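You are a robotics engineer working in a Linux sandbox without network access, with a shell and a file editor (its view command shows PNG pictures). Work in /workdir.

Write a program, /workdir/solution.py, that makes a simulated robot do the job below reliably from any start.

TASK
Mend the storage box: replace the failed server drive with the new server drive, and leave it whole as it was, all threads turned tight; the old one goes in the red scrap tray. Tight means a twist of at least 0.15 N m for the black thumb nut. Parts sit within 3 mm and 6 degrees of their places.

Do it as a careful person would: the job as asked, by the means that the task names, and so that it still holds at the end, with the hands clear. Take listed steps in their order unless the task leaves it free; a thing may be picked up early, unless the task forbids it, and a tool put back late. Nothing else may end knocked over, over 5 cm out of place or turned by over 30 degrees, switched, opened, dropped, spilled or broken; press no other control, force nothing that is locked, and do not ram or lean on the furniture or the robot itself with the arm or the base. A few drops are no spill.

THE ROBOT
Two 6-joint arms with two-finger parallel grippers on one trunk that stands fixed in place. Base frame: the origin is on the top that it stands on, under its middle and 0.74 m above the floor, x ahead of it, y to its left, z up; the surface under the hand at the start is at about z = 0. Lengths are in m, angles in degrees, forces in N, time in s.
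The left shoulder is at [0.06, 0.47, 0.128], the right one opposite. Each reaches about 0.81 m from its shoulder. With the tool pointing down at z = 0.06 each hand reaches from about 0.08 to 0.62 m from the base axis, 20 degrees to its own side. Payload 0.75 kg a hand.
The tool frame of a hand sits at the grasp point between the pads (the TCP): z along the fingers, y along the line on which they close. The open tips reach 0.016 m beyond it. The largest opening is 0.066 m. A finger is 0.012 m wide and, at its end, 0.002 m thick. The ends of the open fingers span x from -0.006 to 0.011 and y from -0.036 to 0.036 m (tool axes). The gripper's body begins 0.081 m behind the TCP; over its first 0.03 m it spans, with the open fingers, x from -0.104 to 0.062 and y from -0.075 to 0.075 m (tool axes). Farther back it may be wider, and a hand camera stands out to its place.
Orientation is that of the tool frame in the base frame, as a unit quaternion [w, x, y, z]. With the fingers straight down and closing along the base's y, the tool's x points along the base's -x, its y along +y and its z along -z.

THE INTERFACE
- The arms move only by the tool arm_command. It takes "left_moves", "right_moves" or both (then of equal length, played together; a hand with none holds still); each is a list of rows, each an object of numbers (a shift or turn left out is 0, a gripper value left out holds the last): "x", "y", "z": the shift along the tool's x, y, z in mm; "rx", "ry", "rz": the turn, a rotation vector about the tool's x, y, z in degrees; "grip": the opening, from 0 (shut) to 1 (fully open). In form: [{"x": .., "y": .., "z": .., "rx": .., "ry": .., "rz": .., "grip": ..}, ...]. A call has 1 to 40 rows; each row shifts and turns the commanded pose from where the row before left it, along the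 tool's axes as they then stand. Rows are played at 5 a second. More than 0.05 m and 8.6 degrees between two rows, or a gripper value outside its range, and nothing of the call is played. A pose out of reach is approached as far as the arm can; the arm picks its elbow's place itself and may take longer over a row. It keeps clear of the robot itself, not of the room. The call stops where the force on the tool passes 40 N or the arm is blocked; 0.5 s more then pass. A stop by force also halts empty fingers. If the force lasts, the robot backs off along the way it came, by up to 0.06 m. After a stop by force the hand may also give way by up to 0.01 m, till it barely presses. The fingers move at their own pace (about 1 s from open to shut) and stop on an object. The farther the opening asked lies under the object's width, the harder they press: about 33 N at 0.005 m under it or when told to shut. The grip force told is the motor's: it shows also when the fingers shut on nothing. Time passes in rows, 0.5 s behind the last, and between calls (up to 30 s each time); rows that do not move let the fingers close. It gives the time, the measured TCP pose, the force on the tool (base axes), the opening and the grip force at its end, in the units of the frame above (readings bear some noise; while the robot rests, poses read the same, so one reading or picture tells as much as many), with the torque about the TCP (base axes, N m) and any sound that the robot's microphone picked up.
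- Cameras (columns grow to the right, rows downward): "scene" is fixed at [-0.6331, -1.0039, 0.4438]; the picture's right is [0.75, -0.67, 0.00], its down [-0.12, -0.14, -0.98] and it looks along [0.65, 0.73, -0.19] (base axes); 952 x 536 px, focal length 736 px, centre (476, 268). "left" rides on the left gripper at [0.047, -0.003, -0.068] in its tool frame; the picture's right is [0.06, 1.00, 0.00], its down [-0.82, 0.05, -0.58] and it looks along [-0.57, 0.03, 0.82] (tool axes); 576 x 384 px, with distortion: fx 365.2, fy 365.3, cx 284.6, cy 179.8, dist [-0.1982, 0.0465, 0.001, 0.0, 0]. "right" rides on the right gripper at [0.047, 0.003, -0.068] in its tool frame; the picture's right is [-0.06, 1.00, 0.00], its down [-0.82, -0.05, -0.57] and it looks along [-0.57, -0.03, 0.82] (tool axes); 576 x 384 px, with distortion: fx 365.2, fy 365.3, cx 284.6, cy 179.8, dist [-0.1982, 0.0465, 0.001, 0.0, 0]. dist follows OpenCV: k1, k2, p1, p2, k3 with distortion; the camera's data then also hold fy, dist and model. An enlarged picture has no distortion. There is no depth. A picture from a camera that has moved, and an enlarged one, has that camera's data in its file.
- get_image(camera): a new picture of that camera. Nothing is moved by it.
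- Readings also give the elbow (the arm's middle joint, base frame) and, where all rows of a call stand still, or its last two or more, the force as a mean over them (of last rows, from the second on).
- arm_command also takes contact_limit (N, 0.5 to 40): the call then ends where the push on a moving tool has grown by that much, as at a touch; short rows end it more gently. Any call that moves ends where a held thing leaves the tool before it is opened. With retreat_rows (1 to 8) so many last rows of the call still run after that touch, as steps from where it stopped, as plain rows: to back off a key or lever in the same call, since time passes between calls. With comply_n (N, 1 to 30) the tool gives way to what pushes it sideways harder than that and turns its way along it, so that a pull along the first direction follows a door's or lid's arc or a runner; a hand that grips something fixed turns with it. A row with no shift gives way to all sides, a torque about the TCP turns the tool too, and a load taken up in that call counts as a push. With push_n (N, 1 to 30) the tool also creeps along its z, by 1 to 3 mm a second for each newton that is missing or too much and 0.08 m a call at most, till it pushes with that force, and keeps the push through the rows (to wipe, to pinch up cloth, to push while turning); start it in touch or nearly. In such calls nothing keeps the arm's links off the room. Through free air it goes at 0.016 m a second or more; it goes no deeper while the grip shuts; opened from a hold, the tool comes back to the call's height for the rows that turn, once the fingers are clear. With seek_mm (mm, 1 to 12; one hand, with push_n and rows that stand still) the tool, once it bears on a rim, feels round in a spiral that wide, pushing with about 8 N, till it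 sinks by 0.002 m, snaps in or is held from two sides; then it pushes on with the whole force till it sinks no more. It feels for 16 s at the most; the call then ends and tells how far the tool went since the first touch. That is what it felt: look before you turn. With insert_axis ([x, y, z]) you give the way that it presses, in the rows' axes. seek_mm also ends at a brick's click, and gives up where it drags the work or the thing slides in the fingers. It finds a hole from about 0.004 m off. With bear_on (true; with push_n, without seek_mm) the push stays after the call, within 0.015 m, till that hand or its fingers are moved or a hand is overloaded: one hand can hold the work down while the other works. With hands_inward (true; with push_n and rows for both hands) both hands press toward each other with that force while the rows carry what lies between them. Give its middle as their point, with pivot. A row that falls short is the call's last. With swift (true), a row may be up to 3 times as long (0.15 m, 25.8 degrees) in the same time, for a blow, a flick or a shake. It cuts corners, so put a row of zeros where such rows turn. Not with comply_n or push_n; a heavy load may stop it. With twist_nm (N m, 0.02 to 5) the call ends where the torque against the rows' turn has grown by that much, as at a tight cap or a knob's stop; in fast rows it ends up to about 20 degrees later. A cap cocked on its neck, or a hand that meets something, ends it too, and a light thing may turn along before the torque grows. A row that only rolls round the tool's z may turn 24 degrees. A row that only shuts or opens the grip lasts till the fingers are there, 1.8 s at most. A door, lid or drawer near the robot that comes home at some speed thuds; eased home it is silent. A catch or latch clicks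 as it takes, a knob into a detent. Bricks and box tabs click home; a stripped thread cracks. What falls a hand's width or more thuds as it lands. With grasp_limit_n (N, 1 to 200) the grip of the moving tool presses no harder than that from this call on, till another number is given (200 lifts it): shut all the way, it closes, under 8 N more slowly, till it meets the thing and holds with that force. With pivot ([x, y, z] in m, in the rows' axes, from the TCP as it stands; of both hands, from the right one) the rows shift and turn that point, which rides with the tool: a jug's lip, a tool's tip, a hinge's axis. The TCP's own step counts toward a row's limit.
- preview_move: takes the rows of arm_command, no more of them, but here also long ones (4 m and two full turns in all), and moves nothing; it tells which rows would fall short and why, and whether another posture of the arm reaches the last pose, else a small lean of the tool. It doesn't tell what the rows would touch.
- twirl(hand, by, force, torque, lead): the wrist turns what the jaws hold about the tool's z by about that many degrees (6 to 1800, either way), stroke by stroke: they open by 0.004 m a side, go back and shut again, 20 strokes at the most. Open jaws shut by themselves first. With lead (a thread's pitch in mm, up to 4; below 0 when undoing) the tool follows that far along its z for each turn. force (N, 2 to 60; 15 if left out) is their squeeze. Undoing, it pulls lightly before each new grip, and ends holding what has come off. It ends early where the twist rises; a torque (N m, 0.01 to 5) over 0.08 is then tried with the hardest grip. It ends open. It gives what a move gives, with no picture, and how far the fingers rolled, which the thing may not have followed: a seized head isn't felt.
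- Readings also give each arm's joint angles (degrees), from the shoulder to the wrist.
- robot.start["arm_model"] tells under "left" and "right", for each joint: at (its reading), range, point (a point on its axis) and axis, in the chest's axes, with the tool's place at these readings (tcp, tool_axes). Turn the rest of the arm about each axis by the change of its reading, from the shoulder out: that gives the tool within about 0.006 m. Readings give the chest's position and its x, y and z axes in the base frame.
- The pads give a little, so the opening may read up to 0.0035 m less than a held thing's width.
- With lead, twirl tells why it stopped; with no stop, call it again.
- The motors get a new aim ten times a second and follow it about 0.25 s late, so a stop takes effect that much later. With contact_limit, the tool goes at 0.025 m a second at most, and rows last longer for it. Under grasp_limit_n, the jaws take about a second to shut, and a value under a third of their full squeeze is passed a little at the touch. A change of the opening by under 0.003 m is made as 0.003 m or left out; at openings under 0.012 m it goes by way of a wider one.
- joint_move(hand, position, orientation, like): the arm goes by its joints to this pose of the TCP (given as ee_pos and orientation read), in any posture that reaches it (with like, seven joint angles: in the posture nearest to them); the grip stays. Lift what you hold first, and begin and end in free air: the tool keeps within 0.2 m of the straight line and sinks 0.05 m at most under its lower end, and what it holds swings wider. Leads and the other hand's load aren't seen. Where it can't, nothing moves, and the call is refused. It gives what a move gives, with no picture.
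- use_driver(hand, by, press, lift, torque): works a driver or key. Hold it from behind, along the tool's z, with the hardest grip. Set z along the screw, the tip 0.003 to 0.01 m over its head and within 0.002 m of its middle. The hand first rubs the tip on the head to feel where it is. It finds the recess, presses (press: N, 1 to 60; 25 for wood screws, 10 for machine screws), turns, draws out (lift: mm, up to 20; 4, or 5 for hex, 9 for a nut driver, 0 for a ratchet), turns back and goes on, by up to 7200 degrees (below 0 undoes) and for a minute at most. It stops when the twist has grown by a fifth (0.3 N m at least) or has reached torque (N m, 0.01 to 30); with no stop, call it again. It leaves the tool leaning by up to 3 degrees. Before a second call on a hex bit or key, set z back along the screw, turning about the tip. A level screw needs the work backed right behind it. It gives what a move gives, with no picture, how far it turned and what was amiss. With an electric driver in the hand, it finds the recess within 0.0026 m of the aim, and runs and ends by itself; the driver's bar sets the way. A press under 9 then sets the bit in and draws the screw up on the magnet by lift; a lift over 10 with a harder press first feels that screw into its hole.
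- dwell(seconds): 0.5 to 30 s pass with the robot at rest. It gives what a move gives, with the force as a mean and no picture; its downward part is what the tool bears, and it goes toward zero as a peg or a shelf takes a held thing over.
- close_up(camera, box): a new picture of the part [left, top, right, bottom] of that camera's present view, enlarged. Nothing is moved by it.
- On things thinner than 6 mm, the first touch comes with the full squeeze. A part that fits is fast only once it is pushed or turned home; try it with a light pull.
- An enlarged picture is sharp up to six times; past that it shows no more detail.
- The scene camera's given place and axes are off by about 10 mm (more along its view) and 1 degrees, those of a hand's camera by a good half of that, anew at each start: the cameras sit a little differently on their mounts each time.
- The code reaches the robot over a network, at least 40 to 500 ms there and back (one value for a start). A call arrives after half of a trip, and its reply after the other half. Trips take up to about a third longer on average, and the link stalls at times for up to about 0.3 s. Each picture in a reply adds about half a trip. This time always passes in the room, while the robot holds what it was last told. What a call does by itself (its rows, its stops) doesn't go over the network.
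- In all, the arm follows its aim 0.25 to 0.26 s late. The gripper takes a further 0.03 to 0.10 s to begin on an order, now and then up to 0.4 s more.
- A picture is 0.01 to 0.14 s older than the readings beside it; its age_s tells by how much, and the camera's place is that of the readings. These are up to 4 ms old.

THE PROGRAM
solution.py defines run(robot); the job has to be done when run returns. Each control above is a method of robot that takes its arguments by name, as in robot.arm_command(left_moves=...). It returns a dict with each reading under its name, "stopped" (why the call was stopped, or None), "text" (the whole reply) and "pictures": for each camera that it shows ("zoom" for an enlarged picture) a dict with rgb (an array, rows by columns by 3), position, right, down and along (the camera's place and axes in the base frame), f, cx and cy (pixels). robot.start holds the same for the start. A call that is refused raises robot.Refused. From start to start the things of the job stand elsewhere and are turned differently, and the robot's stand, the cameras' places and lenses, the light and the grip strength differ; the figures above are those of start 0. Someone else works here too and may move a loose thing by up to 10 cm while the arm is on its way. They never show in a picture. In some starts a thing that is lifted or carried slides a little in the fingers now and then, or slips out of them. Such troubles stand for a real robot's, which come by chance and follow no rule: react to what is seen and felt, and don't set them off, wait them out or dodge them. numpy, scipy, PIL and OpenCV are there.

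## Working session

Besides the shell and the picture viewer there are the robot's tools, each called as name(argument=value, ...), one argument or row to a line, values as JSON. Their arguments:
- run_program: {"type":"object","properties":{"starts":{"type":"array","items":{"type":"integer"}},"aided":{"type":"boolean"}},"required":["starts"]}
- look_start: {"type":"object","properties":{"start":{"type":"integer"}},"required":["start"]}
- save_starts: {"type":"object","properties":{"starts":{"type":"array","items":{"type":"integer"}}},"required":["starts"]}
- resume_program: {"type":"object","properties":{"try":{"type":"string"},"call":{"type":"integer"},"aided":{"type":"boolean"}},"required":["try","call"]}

Start 0 reads:
time: 0.0
left_ee_pos: [0.3035, 0.1832, 0.3277]
left_orientation: [-0.006, 0.002, 1.0, 0.008]
left_contact_force: [1.1, -0.3, -0.5]
left_torque: [0.02, 0.03, 0.0]
left_gripper_width: 0.066
left_finger_force: 0.1
left_joint angles: [49.7, 8.1, 0.0, 60.2, 0.0, 112.8, 49.4]
left_elbow: [0.126, 0.3929, 0.4172]
right_ee_pos: [0.2797, -0.0692, 0.2909]
right_orientation: [-0.005, -0.003, 1.0, -0.01]
right_contact_force: [0.9, -0.6, 0.0]
right_torque: [-0.07, 0.03, 0.01]
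right_gripper_width: 0.066
right_finger_force: 0.0
right_joint angles: [61.2, 26.4, 0.0, 39.9, 0.0, 115.0, 60.8]
right_elbow: [0.1498, -0.3061, 0.3701]
chest position: [0.0001, 0.0, 0.1279]
chest axes: [[1.0, 0.0, 0.0], [0.0, 1.0, 0.0], [0.0, 0.0, 1.0]]
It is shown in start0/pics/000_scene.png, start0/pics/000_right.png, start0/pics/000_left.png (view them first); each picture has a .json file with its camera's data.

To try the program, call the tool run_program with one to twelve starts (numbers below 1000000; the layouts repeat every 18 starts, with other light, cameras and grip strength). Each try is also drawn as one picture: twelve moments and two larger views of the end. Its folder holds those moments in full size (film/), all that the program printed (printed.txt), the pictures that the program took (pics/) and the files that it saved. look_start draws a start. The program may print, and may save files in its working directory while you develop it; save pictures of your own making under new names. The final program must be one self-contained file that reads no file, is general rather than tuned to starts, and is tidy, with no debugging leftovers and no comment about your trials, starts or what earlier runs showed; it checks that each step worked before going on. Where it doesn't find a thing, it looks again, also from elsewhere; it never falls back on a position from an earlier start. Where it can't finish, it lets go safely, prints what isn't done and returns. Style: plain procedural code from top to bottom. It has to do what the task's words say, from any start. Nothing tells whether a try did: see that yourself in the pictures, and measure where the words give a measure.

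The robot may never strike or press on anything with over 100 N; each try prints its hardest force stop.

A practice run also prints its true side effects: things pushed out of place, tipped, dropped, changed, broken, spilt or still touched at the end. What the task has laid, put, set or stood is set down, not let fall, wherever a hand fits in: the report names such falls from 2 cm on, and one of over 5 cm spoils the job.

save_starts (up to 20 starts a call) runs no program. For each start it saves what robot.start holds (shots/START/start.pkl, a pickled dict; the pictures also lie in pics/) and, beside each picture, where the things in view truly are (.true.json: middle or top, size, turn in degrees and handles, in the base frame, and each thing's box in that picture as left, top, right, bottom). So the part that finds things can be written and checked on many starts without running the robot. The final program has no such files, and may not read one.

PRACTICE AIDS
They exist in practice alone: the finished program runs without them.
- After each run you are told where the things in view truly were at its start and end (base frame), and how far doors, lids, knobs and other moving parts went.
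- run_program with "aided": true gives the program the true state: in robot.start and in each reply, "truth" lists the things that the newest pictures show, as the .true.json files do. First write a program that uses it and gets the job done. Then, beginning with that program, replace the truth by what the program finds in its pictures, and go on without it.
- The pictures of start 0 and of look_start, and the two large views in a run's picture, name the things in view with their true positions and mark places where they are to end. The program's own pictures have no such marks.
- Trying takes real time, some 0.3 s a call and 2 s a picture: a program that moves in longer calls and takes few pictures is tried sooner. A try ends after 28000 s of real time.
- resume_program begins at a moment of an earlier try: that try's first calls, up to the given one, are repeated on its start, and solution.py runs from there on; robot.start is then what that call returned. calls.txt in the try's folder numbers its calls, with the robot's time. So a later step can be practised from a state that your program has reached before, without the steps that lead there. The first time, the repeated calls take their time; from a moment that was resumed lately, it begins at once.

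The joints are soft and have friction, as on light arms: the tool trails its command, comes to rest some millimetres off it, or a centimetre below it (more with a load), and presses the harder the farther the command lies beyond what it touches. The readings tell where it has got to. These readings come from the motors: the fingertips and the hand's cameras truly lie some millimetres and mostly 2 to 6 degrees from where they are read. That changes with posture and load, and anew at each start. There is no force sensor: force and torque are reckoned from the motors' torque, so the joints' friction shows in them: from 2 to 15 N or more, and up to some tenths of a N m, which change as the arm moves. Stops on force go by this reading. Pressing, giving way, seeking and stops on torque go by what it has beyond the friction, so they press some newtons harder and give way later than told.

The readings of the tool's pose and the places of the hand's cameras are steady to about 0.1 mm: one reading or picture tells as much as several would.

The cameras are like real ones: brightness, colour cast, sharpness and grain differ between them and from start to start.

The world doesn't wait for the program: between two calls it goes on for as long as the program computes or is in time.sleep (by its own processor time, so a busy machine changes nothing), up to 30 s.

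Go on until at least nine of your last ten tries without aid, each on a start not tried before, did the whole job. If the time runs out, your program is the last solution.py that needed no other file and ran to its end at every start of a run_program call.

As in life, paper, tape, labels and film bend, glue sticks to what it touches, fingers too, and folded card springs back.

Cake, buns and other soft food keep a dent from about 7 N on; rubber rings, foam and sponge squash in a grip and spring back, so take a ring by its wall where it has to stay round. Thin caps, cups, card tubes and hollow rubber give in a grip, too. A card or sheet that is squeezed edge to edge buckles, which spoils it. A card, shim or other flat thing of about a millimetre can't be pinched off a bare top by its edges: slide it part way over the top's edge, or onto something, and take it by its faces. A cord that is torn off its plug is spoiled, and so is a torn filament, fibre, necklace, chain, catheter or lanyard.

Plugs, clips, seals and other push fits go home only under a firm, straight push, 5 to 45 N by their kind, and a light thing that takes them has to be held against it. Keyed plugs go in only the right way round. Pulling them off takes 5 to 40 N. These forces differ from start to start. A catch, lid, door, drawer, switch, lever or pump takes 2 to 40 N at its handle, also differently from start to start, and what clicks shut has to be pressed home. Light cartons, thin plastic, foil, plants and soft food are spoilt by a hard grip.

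```bash
cd /workdir; ls -laR . | head -50; cat start0/pics/*.json; nproc; free -g; python3 -c "import cv2, scipy, numpy; print(cv2.__version__, scipy.__version__, numpy.__version__)"; pip list 2>/dev/null
```

```text
.:
total 16
drwxr-xr-x  4 agent agent 4096 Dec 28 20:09 .
drwxr-xr-x 22 root  root  4096 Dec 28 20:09 ..
drwxr-xr-x  2 agent agent 4096 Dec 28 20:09 pics
drwxr-xr-x  3 agent agent 4096 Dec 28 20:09 start0

./pics:
total 8
drwxr-xr-x 2 agent agent 4096 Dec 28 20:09 .
drwxr-xr-x 4 agent agent 4096 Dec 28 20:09 ..

./start0:
total 12
drwxr-xr-x 3 agent agent 4096 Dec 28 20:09 .
drwxr-xr-x 4 agent agent 4096 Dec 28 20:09 ..
drwxr-xr-x 2 agent agent 4096 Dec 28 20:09 pics

./start0/pics:
total 1184
drwxr-xr-x 2 agent agent   4096 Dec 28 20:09 .
drwxr-xr-x 3 agent agent   4096 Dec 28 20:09 ..
-rw-r--r-- 1 agent agent    272 Jan  1  1970 000_left.json
-rw-r--r-- 1 agent agent 252917 Jan  1  1970 000_left.png
-rw-r--r-- 1 agent agent    275 Jan  1  1970 000_right.json
-rw-r--r-- 1 agent agent 327655 Jan  1  1970 000_right.png
-rw-r--r-- 1 agent agent    199 Jan  1  1970 000_scene.json
-rw-r--r-- 1 agent agent 606742 Jan  1  1970 000_scene.png
{"position": [0.2576, 0.1789, 0.3966], "right": [-0.0551, 0.9983, 0.0158], "down": [0.8241, 0.0365, 0.5653], "along": [0.5638, 0.0441, -0.8248], "f": 365.2, "cx": 284.6, "cy": 179.8, "fy": 365.3, "dist": [-0.1982, 0.0465, 0.001, 0.0, 0], "model": "radial", "age_s": 0.105}{"position": [0.2336, -0.0652, 0.3596], "right": [0.0523, 0.9985, -0.0205], "down": [0.8234, -0.0314, 0.5666], "along": [0.5651, -0.0465, -0.8238], "f": 365.2, "cx": 284.6, "cy": 179.8, "fy": 365.3, "dist": [-0.1982, 0.0465, 0.001, 0.0, 0], "model": "radial", "age_s": 0.123}{"position": [-0.6331, -1.0039, 0.4438], "right": [0.7456, -0.6664, 0.0], "down": [-0.1243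, -0.139, -0.9825], "along": [0.6548, 0.7325, -0.1865], "f": 736.3, "cx": 476.0, "cy": 268.0, "age_s": 0.105}2
               total        used        free      shared  buff/cache   available
Mem:               3           0           3           0           0           3
Swap:              0           0           0
4.12.0 1.16.1 2.3.5
```

View /workdir/start0/pics/000_scene.png

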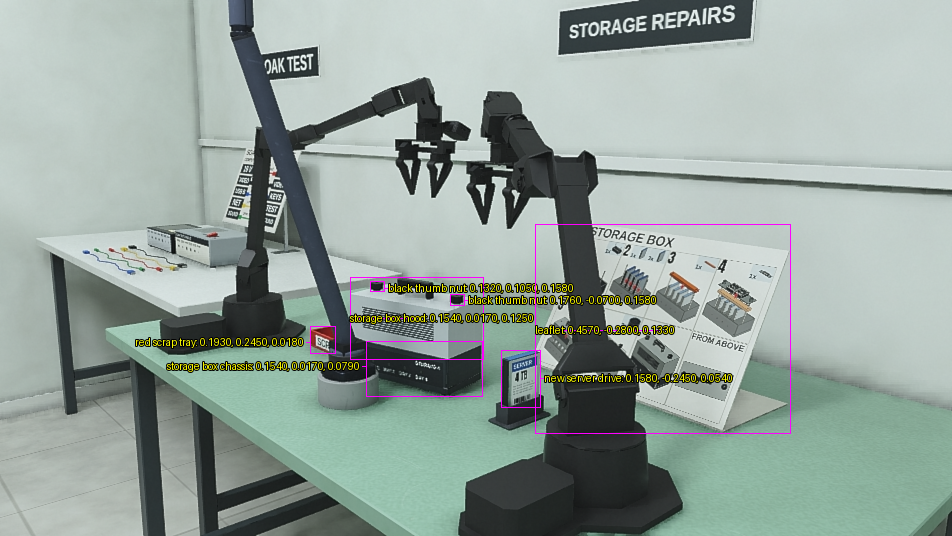

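View /workdir/start0/pics/000_right.png

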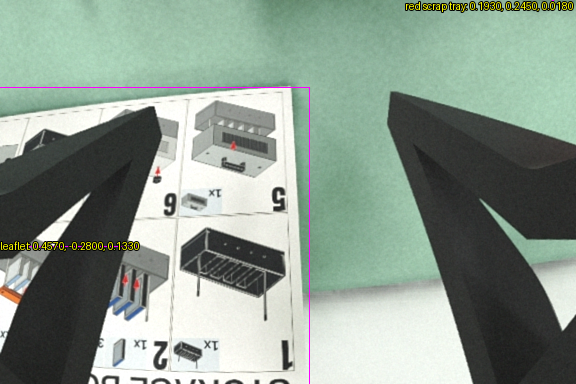

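View /workdir/start0/pics/000_left.png

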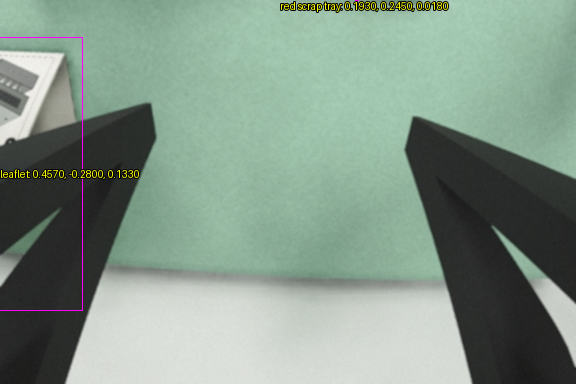

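save_starts(
  starts=[0,1,2,3,4,5,6,7,8,9,10,11,12,13,14,15,16,17],
)

```text
shots/0: start.pkl, pics/000_scene.true.json, pics/000_right.true.json, pics/000_left.true.json
shots/1: start.pkl, pics/000_scene.true.json, pics/000_right.true.json, pics/000_left.true.json
shots/2: start.pkl, pics/000_scene.true.json, pics/000_right.true.json, pics/000_left.true.json
shots/3: start.pkl, pics/000_scene.true.json, pics/000_right.true.json, pics/000_left.true.json
shots/4: start.pkl, pics/000_scene.true.json, pics/000_right.true.json, pics/000_left.true.json
shots/5: start.pkl, pics/000_scene.true.json, pics/000_right.true.json, pics/000_left.true.json
shots/6: start.pkl, pics/000_scene.true.json, pics/000_right.true.json, pics/000_left.true.json
shots/7: start.pkl, pics/000_scene.true.json, pics/000_right.true.json, pics/000_left.true.json
shots/8: start.pkl, pics/000_scene.true.json, pics/000_right.true.json, pics/000_left.true.json
shots/9: start.pkl, pics/000_scene.true.json, pics/000_right.true.json, pics/000_left.true.json
shots/10: start.pkl, pics/000_scene.true.json, pics/000_right.true.json, pics/000_left.true.json
shots/11: start.pkl, pics/000_scene.true.json, pics/000_right.true.json, pics/000_left.true.json
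shots/12: start.pkl, pics/000_scene.true.json, pics/000_right.true.json, pics/000_left.true.json
shots/13: start.pkl, pics/000_scene.true.json, pics/000_right.true.json, pics/000_left.true.json
shots/14: start.pkl, pics/000_scene.true.json, pics/000_right.true.json, pics/000_left.true.json
shots/15: start.pkl, pics/000_scene.true.json, pics/000_right.true.json, pics/000_left.true.json
shots/16: start.pkl, pics/000_scene.true.json, pics/000_right.true.json, pics/000_left.true.json
shots/17: start.pkl, pics/000_scene.true.json, pics/000_right.true.json, pics/000_left.true.json
```

look_start(
  start=1,
)

```text
time: 0.0
left_ee_pos: [0.2794, 0.0729, 0.2917]
left_orientation: [-0.005, 0.003, 1.0, 0.009]
left_contact_force: [-0.6, -0.3, 0.0]
left_torque: [0.03, -0.01, 0.0]
left_gripper_width: 0.0659
left_finger_force: 0.2
left_joint angles: [61.0, 25.3, 0.0, 41.7, 0.1, 114.2, 60.7]
left_elbow: [0.148, 0.3108, 0.3738]
right_ee_pos: [0.2631, -0.12, 0.2922]
right_orientation: [-0.005, -0.003, 1.0, -0.008]
right_contact_force: [0.5, 0.8, -0.5]
right_torque: [0.02, -0.02, 0.01]
right_gripper_width: 0.0659
right_finger_force: 0.1
right_joint angles: [59.8, 11.9, 0.0, 62.1, 0.1, 107.2, 59.4]
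right_elbow: [0.12, -0.3661, 0.409]
chest position: [0.0, -0.0, 0.1278]
chest axes: [[1.0, 0.0, 0.0], [0.0, 1.0, 0.0], [0.0, 0.0, 1.0]]
pictures: runs/002_start1/pics/000_scene.png, runs/002_start1/pics/000_right.png, runs/002_start1/pics/000_left.png
```

```bash
cd /workdir; cat shots/0/pics/000_scene.true.json; echo; cat shots/0/pics/000_right.true.json; python3 -c "
import pickle
d=pickle.load(open('shots/0/start.pkl','rb'))
for k,v in d.items():
    if k=='pictures':
        for c,p in v.items(): print(c,{a:(b if a!='rgb' else b.shape) for a,b in p.items()})
    else: print(k,repr(v))
"
```

```text
{"time_s": 0.0, "things": [{"name": "storage box chassis", "centre": [0.154, 0.017, 0.079], "size": [0.22, 0.104, 0.157], "yaw": -76.0, "tilt": 0, "foot_top_z": [0.0, 0.157], "box": [366, 341, 482, 396]}, {"name": "storage box hood", "centre": [0.154, 0.017, 0.125], "size": [0.22, 0.104, 0.112], "yaw": -76.0, "tilt": 0, "foot_top_z": [0.068, 0.181], "box": [350, 277, 483, 359]}, {"name": "new server drive", "centre": [0.158, -0.245, 0.054], "size": [0.015, 0.07, 0.1], "yaw": -90.0, "tilt": 0, "foot_top_z": [0.004, 0.104], "box": [501, 350, 540, 407]}, {"name": "black thumb nut", "centre": [0.132, 0.105, 0.158], "size": [0.024, 0.024, 0.015], "yaw": -76.0, "tilt": 0, "foot_top_z": [0.151, 0.166], "box": [370, 281, 384, 291]}, {"name": "black thumb nut", "centre": [0.176, -0.07, 0.158], "size": [0.024, 0.024, 0.015], "yaw": -76.0, "tilt": 0, "foot_top_z": [0.151, 0.166], "box": [450, 294, 464, 305]}, {"name": "red scrap tray", "centre": [0.193, 0.245, 0.018], "size": [0.14, 0.17, 0.035], "yaw": -90.0, "tilt": 0, "foot_top_z": [0.0, 0.035], "box": [310, 326, 335, 353]}, {"name": "leaflet", "centre": [0.457, -0.28, 0.133], "size": [0.42, 0.193, 0.265], "yaw": -93.0, "tilt":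 0, "foot_top_z": [0.0, 0.265], "box": [535, 224, 790, 433]}]}
{"time_s": 0.0, "things": [{"name": "storage box chassis", "centre": [0.154, 0.017, 0.079], "size": [0.22, 0.104, 0.157], "yaw": -76.0, "tilt": 0, "foot_top_z": [0.0, 0.157]}, {"name": "storage box hood", "centre": [0.154, 0.017, 0.125], "size": [0.22, 0.104, 0.112], "yaw": -76.0, "tilt": 0, "foot_top_z": [0.068, 0.181]}, {"name": "new server drive", "centre": [0.158, -0.245, 0.054], "size": [0.015, 0.07, 0.1], "yaw": -90.0, "tilt": 0, "foot_top_z": [0.004, 0.104]}, {"name": "black thumb nut", "centre": [0.132, 0.105, 0.158], "size": [0.024, 0.024, 0.015], "yaw": -76.0, "tilt": 0, "foot_top_z": [0.151, 0.166]}, {"name": "black thumb nut", "centre": [0.176, -0.07, 0.158], "size": [0.024, 0.024, 0.015], "yaw": -76.0, "tilt": 0, "foot_top_z": [0.151, 0.166]}, {"name": "red scrap tray", "centre": [0.193, 0.245, 0.018], "size": [0.14, 0.17, 0.035], "yaw": -90.0, "tilt": 0, "foot_top_z": [0.0, 0.035], "box": [517, -32, 589, -9]}, {"name": "leaflet", "centre": [0.457, -0.28, 0.133], "size": [0.42, 0.193, 0.265], "yaw": -93.0, "tilt": 0, "foot_top_z": [0.0, 0.265], "box": [-30, 87, 309, 411]}]}stopped None
text 'time: 0.0\nleft_ee_pos: [0.3035, 0.1832, 0.3277]\nleft_orientation: [-0.006, 0.002, 1.0, 0.008]\nleft_contact_force: [1.1, -0.3, -0.5]\nleft_torque: [0.02, 0.03, 0.0]\nleft_gripper_width: 0.066\nleft_finger_force: 0.1\nleft_joint angles: [49.7, 8.1, 0.0, 60.2, 0.0, 112.8, 49.4]\nleft_elbow: [0.126, 0.3929, 0.4172]\nright_ee_pos: [0.2797, -0.0692, 0.2909]\nright_orientation: [-0.005, -0.003, 1.0, -0.01]\nright_contact_force: [0.9, -0.6, 0.0]\nright_torque: [-0.07, 0.03, 0.01]\nright_gripper_width: 0.066\nright_finger_force: 0.0\nright_joint angles: [61.2, 26.4, 0.0, 39.9, 0.0, 115.0, 60.8]\nright_elbow: [0.1498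, -0.3061, 0.3701]\nchest position: [0.0001, 0.0, 0.1279]\nchest axes: [[1.0, 0.0, 0.0], [0.0, 1.0, 0.0], [0.0, 0.0, 1.0]]'
time 0.0
left_ee_pos [0.3035, 0.1832, 0.3277]
left_orientation [-0.006, 0.002, 1.0, 0.008]
left_contact_force [1.1, -0.3, -0.5]
left_torque [0.02, 0.03, 0.0]
left_gripper_width 0.066
left_finger_force 0.1
left_joint angles [49.7, 8.1, 0.0, 60.2, 0.0, 112.8, 49.4]
left_elbow [0.126, 0.3929, 0.4172]
right_ee_pos [0.2797, -0.0692, 0.2909]
right_orientation [-0.005, -0.003, 1.0, -0.01]
right_contact_force [0.9, -0.6, 0.0]
right_torque [-0.07, 0.03, 0.01]
right_gripper_width 0.066
right_finger_force 0.0
right_joint angles [61.2, 26.4, 0.0, 39.9, 0.0, 115.0, 60.8]
right_elbow [0.1498, -0.3061, 0.3701]
chest position [0.0001, 0.0, 0.1279]
chest axes [[1.0, 0.0, 0.0], [0.0, 1.0, 0.0], [0.0, 0.0, 1.0]]
scene {'position': array([-0.6331, -1.0039,  0.4438]), 'right': array([ 0.7456, -0.6664,  0.    ]), 'down': array([-0.1243, -0.139 , -0.9825]), 'along': array([ 0.6548,  0.7325, -0.1865]), 'f': 736.3, 'cx': 476.0, 'cy': 268.0, 'age_s': 0.105, 'rgb': (536, 952, 3)}
right {'position': array([ 0.2336, -0.0652,  0.3596]), 'right': array([ 0.0523,  0.9985, -0.0205]), 'down': array([ 0.8234, -0.0314,  0.5666]), 'along': array([ 0.5651, -0.0465, -0.8238]), 'f': 365.2, 'cx': 284.6, 'cy': 179.8, 'fy': 365.3, 'dist': array([-0.1982,  0.0465,  0.001 ,  0.    ,  0.    ]), 'model': 'radial', 'age_s': 0.123, 'rgb': (384, 576, 3)}
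left {'position': array([0.2576, 0.1789, 0.3966]), 'right': array([-0.0551,  0.9983,  0.0158]), 'down': array([0.8241, 0.0365, 0.5653]), 'along': array([ 0.5638,  0.0441, -0.8248]), 'f': 365.2, 'cx': 284.6, 'cy': 179.8, 'fy': 365.3, 'dist': array([-0.1982,  0.0465,  0.001 ,  0.    ,  0.    ]), 'model': 'radial', 'age_s': 0.105, 'rgb': (384, 576, 3)}
arm_model {'left': {'at': [49.67, 8.13, 0.01, 60.22, -0.01, 112.81, 49.38], 'range': [[-175.0, 175.0], [-104.0, 70.0], [0.0, 0.0], [2.0, 178.0], [-175.0, 175.0], [-105.0, 126.0], [-175.0, 175.0]], 'point': [[0.06, 0.47, -0.048], [0.06, 0.47, 0.0], [0.06, 0.47, 0.0], [0.1256, 0.3927, 0.2886], [0.2459, 0.251, 0.3624], [0.3061, 0.1801, 0.3993], [0.3047, 0.1818, 0.2946]], 'axis': [[0.0, 0.0, -1.0], [0.7623, 0.6472, 0.0], [0.0, 0.0, 0.0], [0.7623, 0.6472, 0.0], [-0.6015, 0.7086, -0.3689], [0.7623, 0.6472, 0.0002], [0.0129, -0.0155, 0.9998]], 'slides': [False, False, False, False, False, False, False], 'tcp': [0.3036, 0.1832, 0.1996], 'tool_axes': [[-0.9999, 0.0041, 0.0122], [0.0043, 0.9999, 0.0155], [-0.0121, 0.0155, -0.9998]]}, 'right': {'at': [61.25, 26.43, 0.0, 39.88, 0.04, 114.98, 60.78], 'range': [[-175.0, 175.0], [-104.0, 70.0], [0.0, 0.0], [2.0, 178.0], [-175.0, 175.0], [-105.0, 126.0], [-175.0, 175.0]], 'point': [[0.06, -0.47, -0.048], [0.06, -0.47, 0.0], [0.06, -0.47, 0.0], [0.1499, -0.3062, 0.2422], [0.238, -0.1456, 0.3225], [0.282, -0.0653, 0.3627], [0.2808, -0.0674, 0.258]], 'axis': [[0.0, 0.0, 1.0], [-0.8767, 0.481, 0.0], [0.0, 0.0, 0.0], [-0.8767, 0.481, 0.0], [0.4405, 0.8028, 0.4018], [-0.8769, 0.4808, 0.0007], [-0.0114, -0.0194, -0.9997]], 'slides': [False, False, False, False, False, False, False], 'tcp': [0.2798, -0.0692, 0.163], 'tool_axes': [[-0.9999, -0.0076, 0.0107], [-0.0078, 0.9998, -0.0193], [-0.0106, -0.0194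, -0.9998]]}}
```

View /workdir/runs/002_start1/pics/000_scene.png

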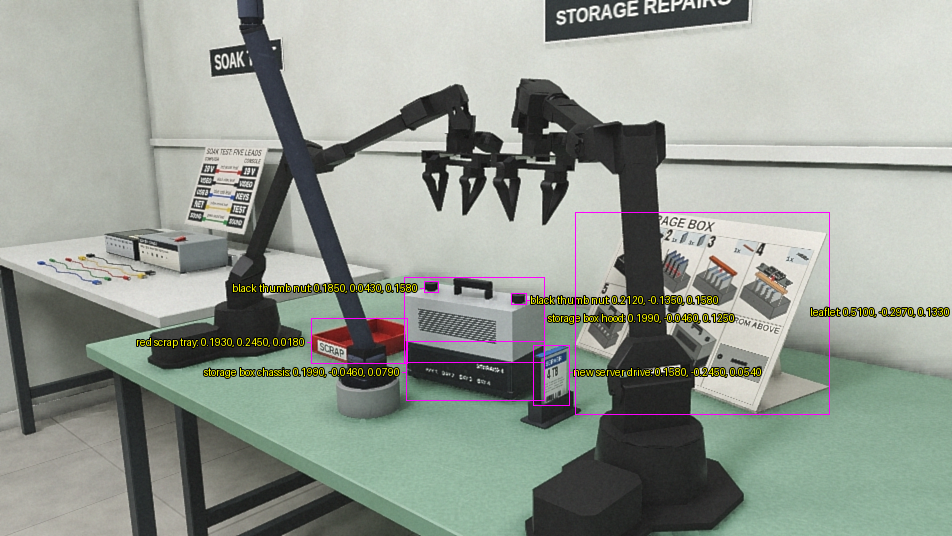

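```bash
cd /workdir; python3 -c "
import json,pickle
for s in range(18):
    t=json.load(open(f'shots/{s}/pics/000_scene.true.json'))
    d=pickle.load(open(f'shots/{s}/start.pkl','rb'))
    print(s,' | '.join(f\"{x['name'].split()[-1]} {x['centre'][:2]} {x['yaw']}\" for x in t['things'] if 'hood' not in x['name']))
    print('    ',d['left_ee_pos'],d['right_ee_pos'],d['pictures']['scene']['position'],d['pictures']['scene']['f'],d['pictures']['left']['f'], d['arm_model']['left']['point'][0], d['chest position'], set(str(x['size']) for x in t['things']))
"
python3 -c "
from PIL import Image
W=Image.new('RGB',(3*640,6*300))
for s in range(18):
    im=Image.open(f'/workdir/shots/{s}/pics/000_scene.png').crop((220,180,860,480))
    W.paste(im,((s%3)*640,(s//3)*300))
W.save('/workdir/pics/all.png')
"
```

```text
0 chassis [0.154, 0.017] -76.0 | drive [0.158, -0.245] -90.0 | nut [0.132, 0.105] -76.0 | nut [0.176, -0.07] -76.0 | tray [0.193, 0.245] -90.0 | leaflet [0.457, -0.28] -93.0
     [0.3035, 0.1832, 0.3277] [0.2797, -0.0692, 0.2909] [-0.6331 -1.0039  0.4438] 736.3 365.2 [0.06, 0.47, -0.048] [0.0001, 0.0, 0.1279] {'[0.42, 0.193, 0.265]', '[0.015, 0.07, 0.1]', '[0.22, 0.104, 0.112]', '[0.024, 0.024, 0.015]', '[0.22, 0.104, 0.157]', '[0.14, 0.17, 0.035]'}
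1 chassis [0.199, -0.046] -81.0 | drive [0.158, -0.245] -90.0 | nut [0.185, 0.043] -81.0 | nut [0.212, -0.135] -81.0 | tray [0.193, 0.245] -90.0 | leaflet [0.51, -0.297] -104.0
     [0.2794, 0.0729, 0.2917] [0.2631, -0.12, 0.2922] [-0.689  -0.8896  0.448 ] 736.3 365.2 [0.06, 0.47, -0.048] [0.0, -0.0, 0.1278] {'[0.42, 0.193, 0.265]', '[0.015, 0.07, 0.1]', '[0.22, 0.104, 0.112]', '[0.024, 0.024, 0.015]', '[0.22, 0.104, 0.157]', '[0.14, 0.17, 0.035]'}
2 chassis [0.211, -0.114] -58.0 | drive [0.208, -0.345] -90.0 | nut [0.163, -0.038] -58.0 | nut [0.259, -0.19] -58.0 | leaflet [0.574, -0.297] -111.0
     [0.3005, 0.4694, 0.3246] [0.2944, -0.4029, 0.365] [-0.8385 -0.4336  0.6903] 736.3 365.2 [0.06, 0.47, -0.048] [0.0002, 0.0001, 0.1277] {'[0.42, 0.193, 0.265]', '[0.015, 0.07, 0.1]', '[0.22, 0.104, 0.112]', '[0.024, 0.024, 0.015]', '[0.22, 0.104, 0.157]'}Traceback (most recent call last):
  File "<string>", line 6, in <module>
    print(s,' | '.join(f"{x['name'].split()[-1]} {x['centre'][:2]} {x['yaw']}" for x in t['things'] if 'hood' not in x['name']))
            ~~~~~~~~~~^^^^^^^^^^^^^^^^^^^^^^^^^^^^^^^^^^^^^^^^^^^^^^^^^^^^^^^^^^^^^^^^^^^^^^^^^^^^^^^^^^^^^^^^^^^^^^^^^^^^^^^^^
  File "<string>", line 6, in <genexpr>
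    print(s,' | '.join(f"{x['name'].split()[-1]} {x['centre'][:2]} {x['yaw']}" for x in t['things'] if 'hood' not in x['name']))
                                                  ~^^^^^^^^^^
KeyError: 'centre'
```

View /workdir/pics/all.png

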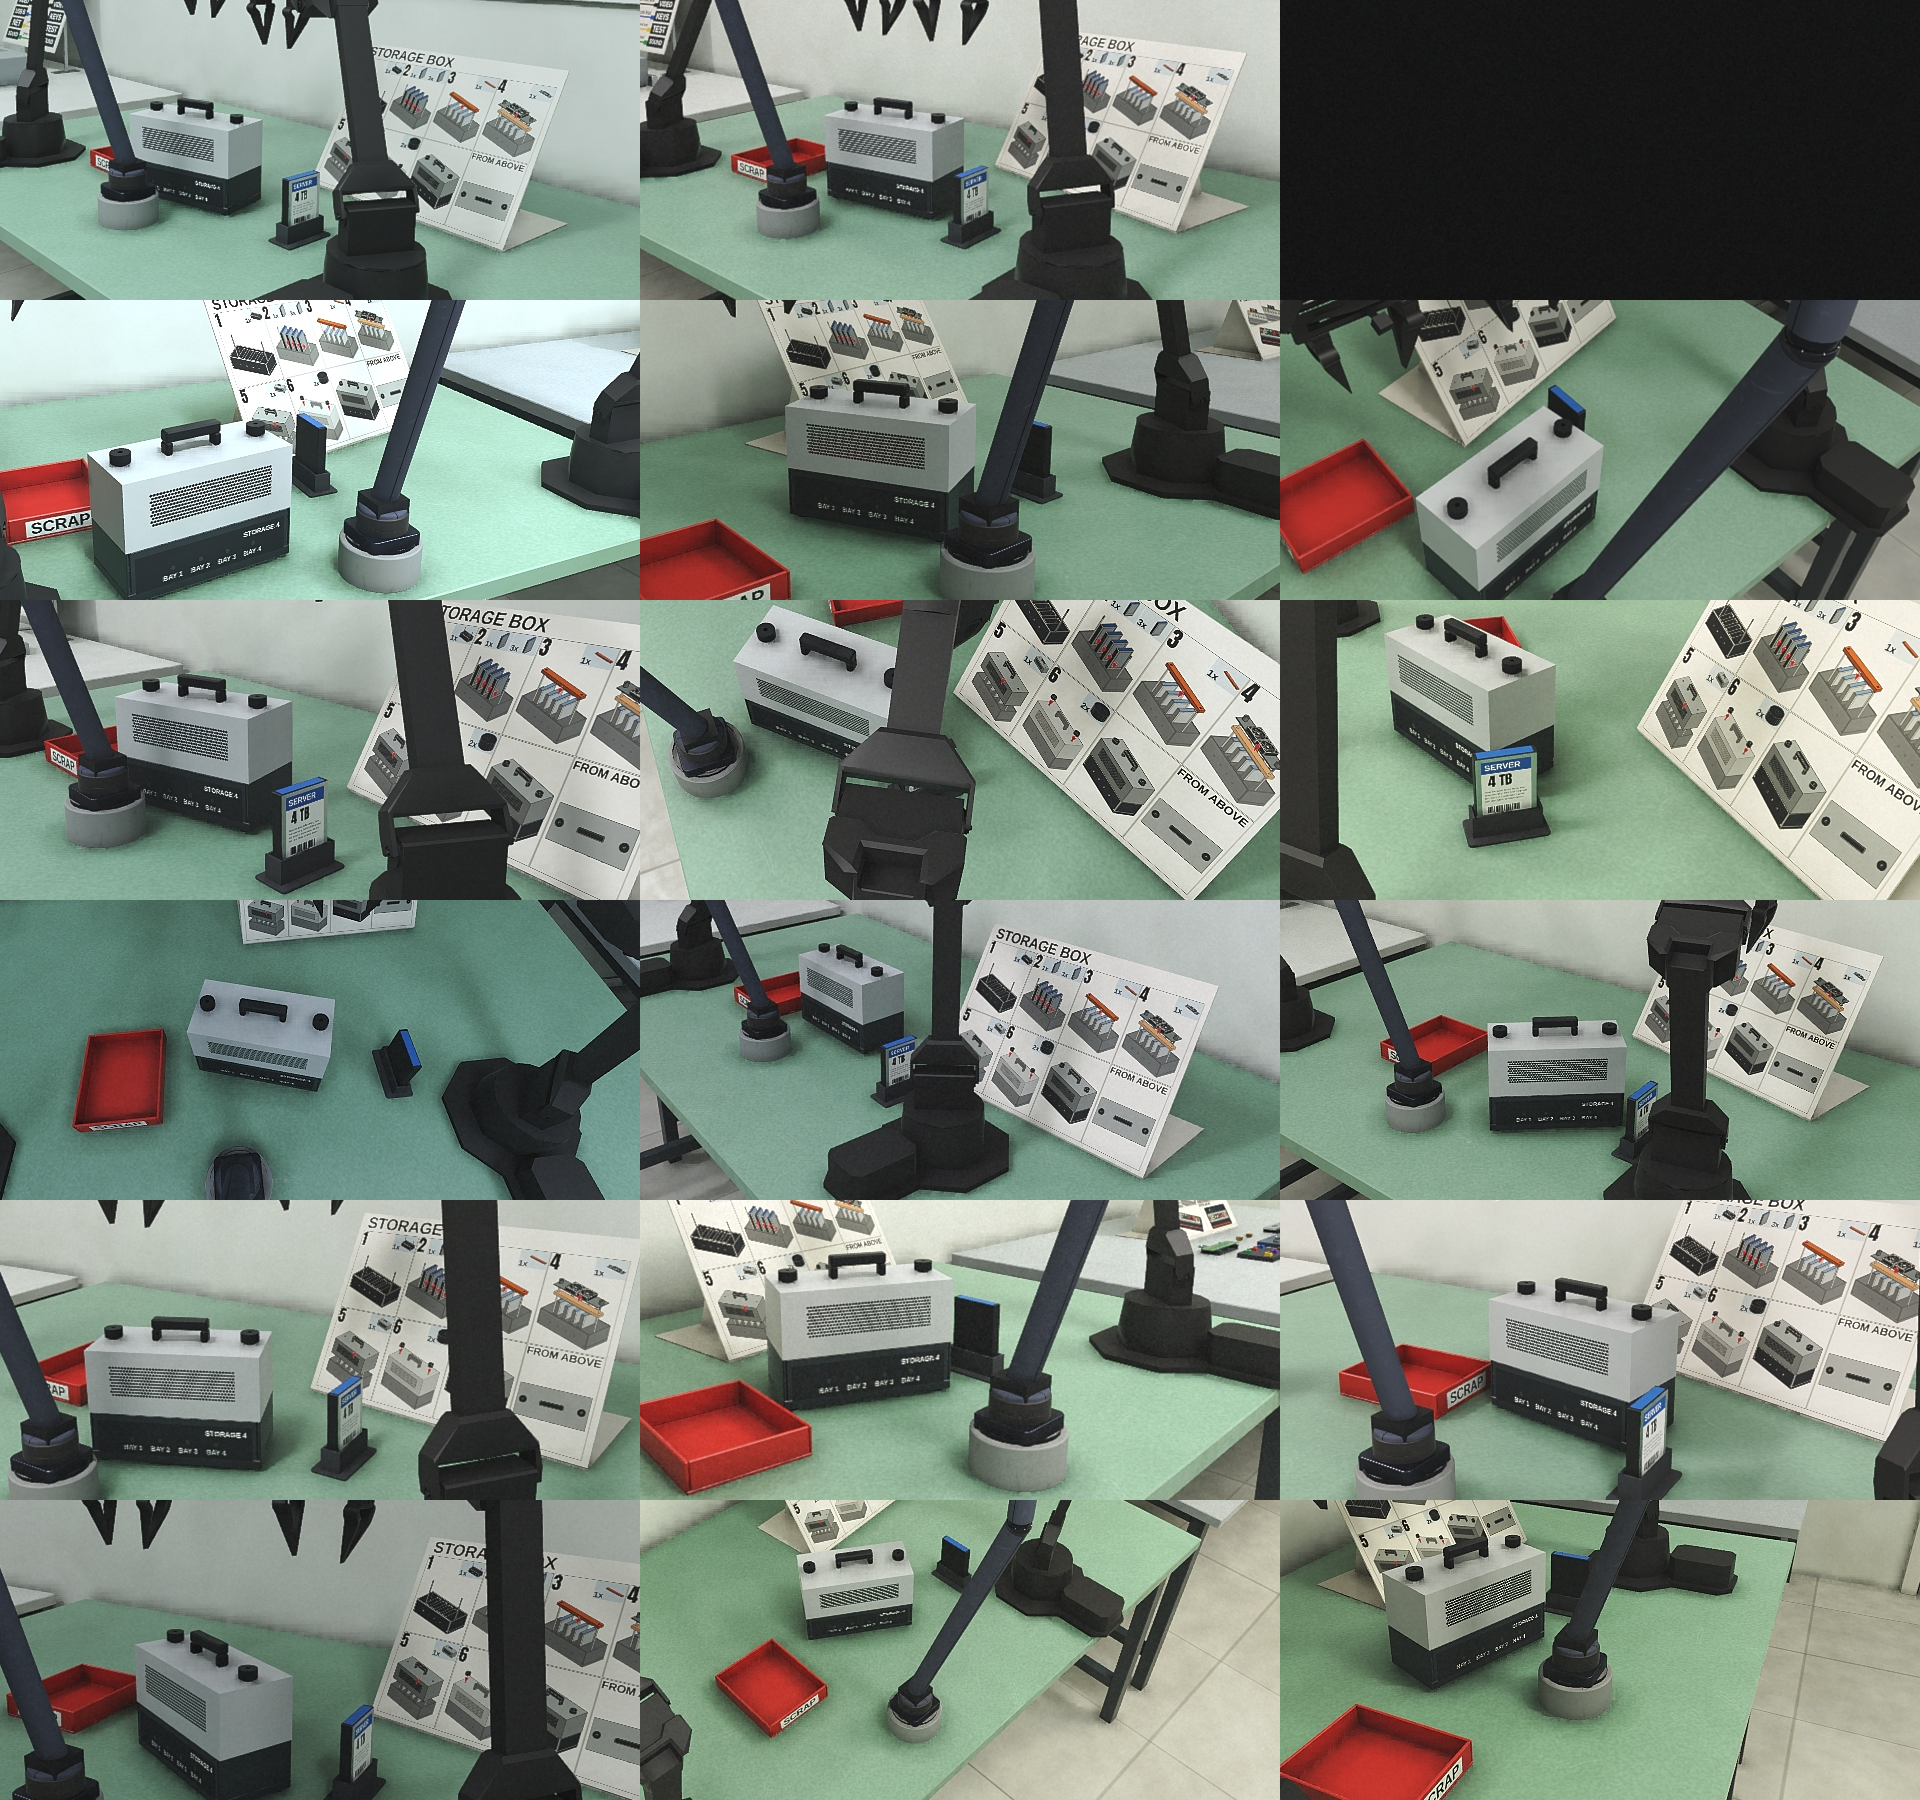

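```bash
cd /workdir; python3 -c "
import json,pickle
for s in range(18):
    T={}
    for c in ['scene','left','right']:
        t=json.load(open(f'shots/{s}/pics/000_{c}.true.json'))
        for x in t['things']:
            if 'centre' not in x: print('   ???',x); continue
            T[(x['name'],tuple(x['centre']))]=x
    d=pickle.load(open(f'shots/{s}/start.pkl','rb'))
    print(s,' | '.join(f\"{x['name'].split()[-1]} {x['centre'][:2]} {x['yaw']}\" for x in T.values() if 'hood' not in x['name'] and 'nut' not in x['name']))
    print('    ',d['left_ee_pos'],d['right_ee_pos'],d['pictures']['scene']['position'],d['pictures']['scene']['f'],d['pictures']['left']['f'],d['pictures']['left']['dist'][:2], d['arm_model']['left']['point'][0], d['chest position'])
" | cut -c1-260 | uniq

```

```text
0 chassis [0.154, 0.017] -76.0 | drive [0.158, -0.245] -90.0 | tray [0.193, 0.245] -90.0 | leaflet [0.457, -0.28] -93.0
     [0.3035, 0.1832, 0.3277] [0.2797, -0.0692, 0.2909] [-0.6331 -1.0039  0.4438] 736.3 365.2 [-0.1982  0.0465] [0.06, 0.47, -0.048] [0.0001, 0.0, 0.1279]
1 chassis [0.199, -0.046] -81.0 | drive [0.158, -0.245] -90.0 | tray [0.193, 0.245] -90.0 | leaflet [0.51, -0.297] -104.0
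     [0.2794, 0.0729, 0.2917] [0.2631, -0.12, 0.2922] [-0.689  -0.8896  0.448 ] 736.3 365.2 [-0.1982  0.0465] [0.06, 0.47, -0.048] [0.0, -0.0, 0.1278]
2 chassis [0.211, -0.114] -58.0 | drive [0.208, -0.345] -90.0 | leaflet [0.574, -0.297] -111.0
     [0.3005, 0.4694, 0.3246] [0.2944, -0.4029, 0.365] [-0.8385 -0.4336  0.6903] 736.3 365.2 [-0.1982  0.0465] [0.06, 0.47, -0.048] [0.0002, 0.0001, 0.1277]
   ??? {'name': 'scrap tray', 'top': [0.33, 0.337, 0.004], 'size': [0.13, 0.16], 'yaw': -89.0}
3 chassis [0.113, 0.199] -82.0 | drive [0.258, -0.045] -90.0 | tray [0.33, 0.337] -89.0 | leaflet [0.461, -0.166] -75.0
     [0.3363, 0.3947, 0.2938] [0.3002, -0.4694, 0.3242] [-0.6599  0.4736  0.4912] 736.3 365.2 [-0.1982  0.0465] [0.06, 0.47, -0.048] [0.0, -0.0002, 0.1278]
   ??? {'name': 'scrap tray', 'top': [0.193, 0.245, 0.004], 'size': [0.13, 0.16], 'yaw': -90.0}
4 chassis [0.222, -0.031] -152.0 | drive [0.158, -0.245] -90.0 | tray [0.193, 0.245] -90.0 | leaflet [0.562, -0.26] -77.0
     [0.263, 0.1201, 0.2921] [0.2661, -0.111, 0.2922] [-0.5064  0.5183  0.3927] 736.3 365.2 [-0.1982  0.0465] [0.06, 0.47, -0.048] [-0.0001, -0.0, 0.128]
   ??? {'name': 'scrap tray', 'top': [0.36, 0.135, 0.004], 'size': [0.13, 0.16], 'yaw': -180.0}
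5 chassis [0.161, -0.027] -82.0 | drive [0.258, -0.195] -90.0 | tray [0.36, 0.135] -180.0 | leaflet [0.494, -0.255] -76.0
     [0.2786, 0.0773, 0.2915] [0.2614, -0.1232, 0.292] [-0.3087  0.3244  0.8223] 736.3 365.2 [-0.1982  0.0465] [0.06, 0.47, -0.048] [0.0001, -0.0, 0.1281]
6 chassis [0.146, -0.011] -74.0 | drive [0.108, -0.245] -90.0 | tray [0.143, 0.245] -90.0 | leaflet [0.396, -0.327] -98.0
     [0.3168, 0.1588, 0.2922] [0.2791, -0.0715, 0.2912] [-0.413  -0.7943  0.3947] 736.3 365.2 [-0.1982  0.0465] [0.06, 0.47, -0.048] [-0.0002, 0.0001, 0.1278]
   ??? {'name': 'scrap tray', 'top': [0.334, 0.23, 0.004], 'size': [0.13, 0.16], 'yaw': -98.0}
7 chassis [0.182, 0.002] -46.0 | drive [0.258, -0.145] -90.0 | tray [0.334, 0.23] -98.0 | leaflet [0.519, -0.181] -71.0
     [0.2631, 0.1199, 0.2922] [0.2718, -0.0966, 0.2915] [ 0.0437 -0.563   0.8998] 736.3 365.2 [-0.1982  0.0465] [0.06, 0.47, -0.048] [-0.0, -0.0001, 0.128]
   ??? {'name': 'scrap tray', 'top': [0.293, 0.245, 0.004], 'size': [0.13, 0.16], 'yaw': -90.0}
8 chassis [0.248, -0.067] -63.0 | drive [0.258, -0.245] -90.0 | tray [0.293, 0.245] -90.0 | leaflet [0.612, -0.269] -81.0
     [0.2845, 0.0499, 0.2912] [0.3111, -0.1673, 0.2923] [ 0.1178 -0.9072  0.5424] 736.3 365.2 [-0.1982  0.0465] [0.06, 0.47, -0.048] [-0.0001, -0.0001, 0.1282]
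   ??? {'name': 'scrap tray', 'top': [0.193, 0.195, 0.004], 'size': [0.13, 0.16], 'yaw': -90.0}
9 chassis [0.216, -0.059] -107.0 | drive [0.158, -0.295] -90.0 | leaflet [0.606, -0.254] -89.0 | tray [0.193, 0.195] -90.0
     [0.3963, 0.4694, 0.2869] [0.3029, -0.1815, 0.2923] [-0.0795 -0.0084  0.6455] 366.9 365.2 [-0.1982  0.0465] [0.06, 0.47, -0.048] [-0.0, -0.0002, 0.128]
   ??? {'name': 'scrap tray', 'top': [0.143, 0.195, 0.004], 'size': [0.13, 0.16], 'yaw': -90.0}
10 chassis [0.186, -0.027] -88.0 | drive [0.108, -0.295] -90.0 | tray [0.143, 0.195] -90.0 | leaflet [0.316, -0.486] -84.0
     [0.2756, 0.0871, 0.291] [0.3032, -0.1822, 0.2927] [-0.5867 -1.2041  0.6834] 736.3 365.2 [-0.1982  0.0465] [0.06, 0.47, -0.048] [-0.0, 0.0, 0.1281]
   ??? {'name': 'scrap tray', 'top': [0.193, 0.145, 0.004], 'size': [0.13, 0.16], 'yaw': -90.0}
11 chassis [0.153, -0.178] -48.0 | drive [0.158, -0.345] -90.0 | leaflet [0.544, -0.352] -104.0
     [0.3007, 0.4691, 0.3308] [0.2657, -0.4074, 0.3361] [-0.7296 -0.837   0.676 ] 736.3 365.2 [-0.1982  0.0465] [0.06, 0.47, -0.048] [-0.0001, 0.0, 0.1281]
   ??? {'name': 'scrap tray', 'top': [0.293, 0.245, 0.004], 'size': [0.13, 0.16], 'yaw': -90.0}
12 chassis [0.183, -0.048] -67.0 | drive [0.258, -0.245] -90.0 | tray [0.293, 0.245] -90.0 | leaflet [0.509, -0.315] -98.0
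     [0.2698, 0.1033, 0.2919] [0.3103, -0.171, 0.3223] [-0.5074 -0.6093  0.4452] 736.3 365.2 [-0.1982  0.0465] [0.06, 0.47, -0.048] [0.0, 0.0002, 0.1279]
   ??? {'name': 'scrap tray', 'top': [0.265, 0.187, 0.004], 'size': [0.13, 0.16], 'yaw': 82.0}
13 chassis [0.279, -0.038] -116.0 | drive [0.208, -0.195] -90.0 | tray [0.265, 0.187] 82.0 | leaflet [0.589, -0.172] -86.0
     [0.262, 0.123, 0.2918] [0.3094, -0.17, 0.2923] [-0.3799  0.5704  0.3648] 736.3 365.2 [-0.1982  0.0465] [0.06, 0.47, -0.048] [-0.0001, 0.0, 0.1281]
   ??? {'name': 'scrap tray', 'top': [0.237, 0.192, 0.004], 'size': [0.13, 0.16], 'yaw': 2.0}
14 chassis [0.278, -0.048] -98.0 | drive [0.158, -0.195] -90.0 | tray [0.237, 0.192] 2.0 | leaflet [0.548, -0.227] -106.0
     [0.2707, 0.1016, 0.2919] [0.2982, -0.1904, 0.3241] [-0.4834 -0.4718  0.4147] 736.3 365.2 [-0.1982  0.0465] [0.06, 0.47, -0.048] [0.0002, -0.0001, 0.1281]
   ??? {'name': 'scrap tray', 'top': [0.293, 0.245, 0.004], 'size': [0.13, 0.16], 'yaw': -90.0}
15 chassis [0.224, -0.052] -116.0 | drive [0.258, -0.245] -90.0 | tray [0.293, 0.245] -90.0 | leaflet [0.538, -0.4] -104.0
     [0.2673, 0.1115, 0.2924] [0.3136, -0.1625, 0.2925] [-0.5345 -0.5627  0.4484] 736.3 365.2 [-0.1982  0.0465] [0.06, 0.47, -0.048] [-0.0002, 0.0, 0.1281]
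   ??? {'name': 'scrap tray', 'top': [0.243, 0.145, 0.004], 'size': [0.13, 0.16], 'yaw': -90.0}
16 chassis [0.276, -0.109] -123.0 | drive [0.208, -0.345] -90.0 | leaflet [0.589, -0.359] -84.0
     [0.3002, 0.4693, 0.3243] [0.3284, -0.345, 0.316] [-0.5522  0.6041  1.1469] 736.3 365.2 [-0.1982  0.0465] [0.06, 0.47, -0.048] [-0.0, -0.0001, 0.1279]
   ??? {'name': 'scrap tray', 'top': [0.143, 0.245, 0.004], 'size': [0.13, 0.16], 'yaw': -90.0}
17 chassis [0.193, -0.048] -111.0 | drive [0.108, -0.245] -90.0 | leaflet [0.453, -0.325] -99.0 | tray [0.143, 0.245] -90.0
     [0.2692, 0.1061, 0.2914] [0.3107, -0.1683, 0.2922] [-0.2687  0.6849  0.515 ] 633.9 365.2 [-0.1982  0.0465] [0.06, 0.47, -0.048] [-0.0001, 0.0002, 0.128]
```

```bash
cd /workdir; python3 -c "
from PIL import Image
im=Image.open('shots/7/pics/000_scene.png').crop((520,100,952,520)).resize((1296,1260),Image.LANCZOS); im.save('pics/a.png')
"
```

```text
(no output)
```

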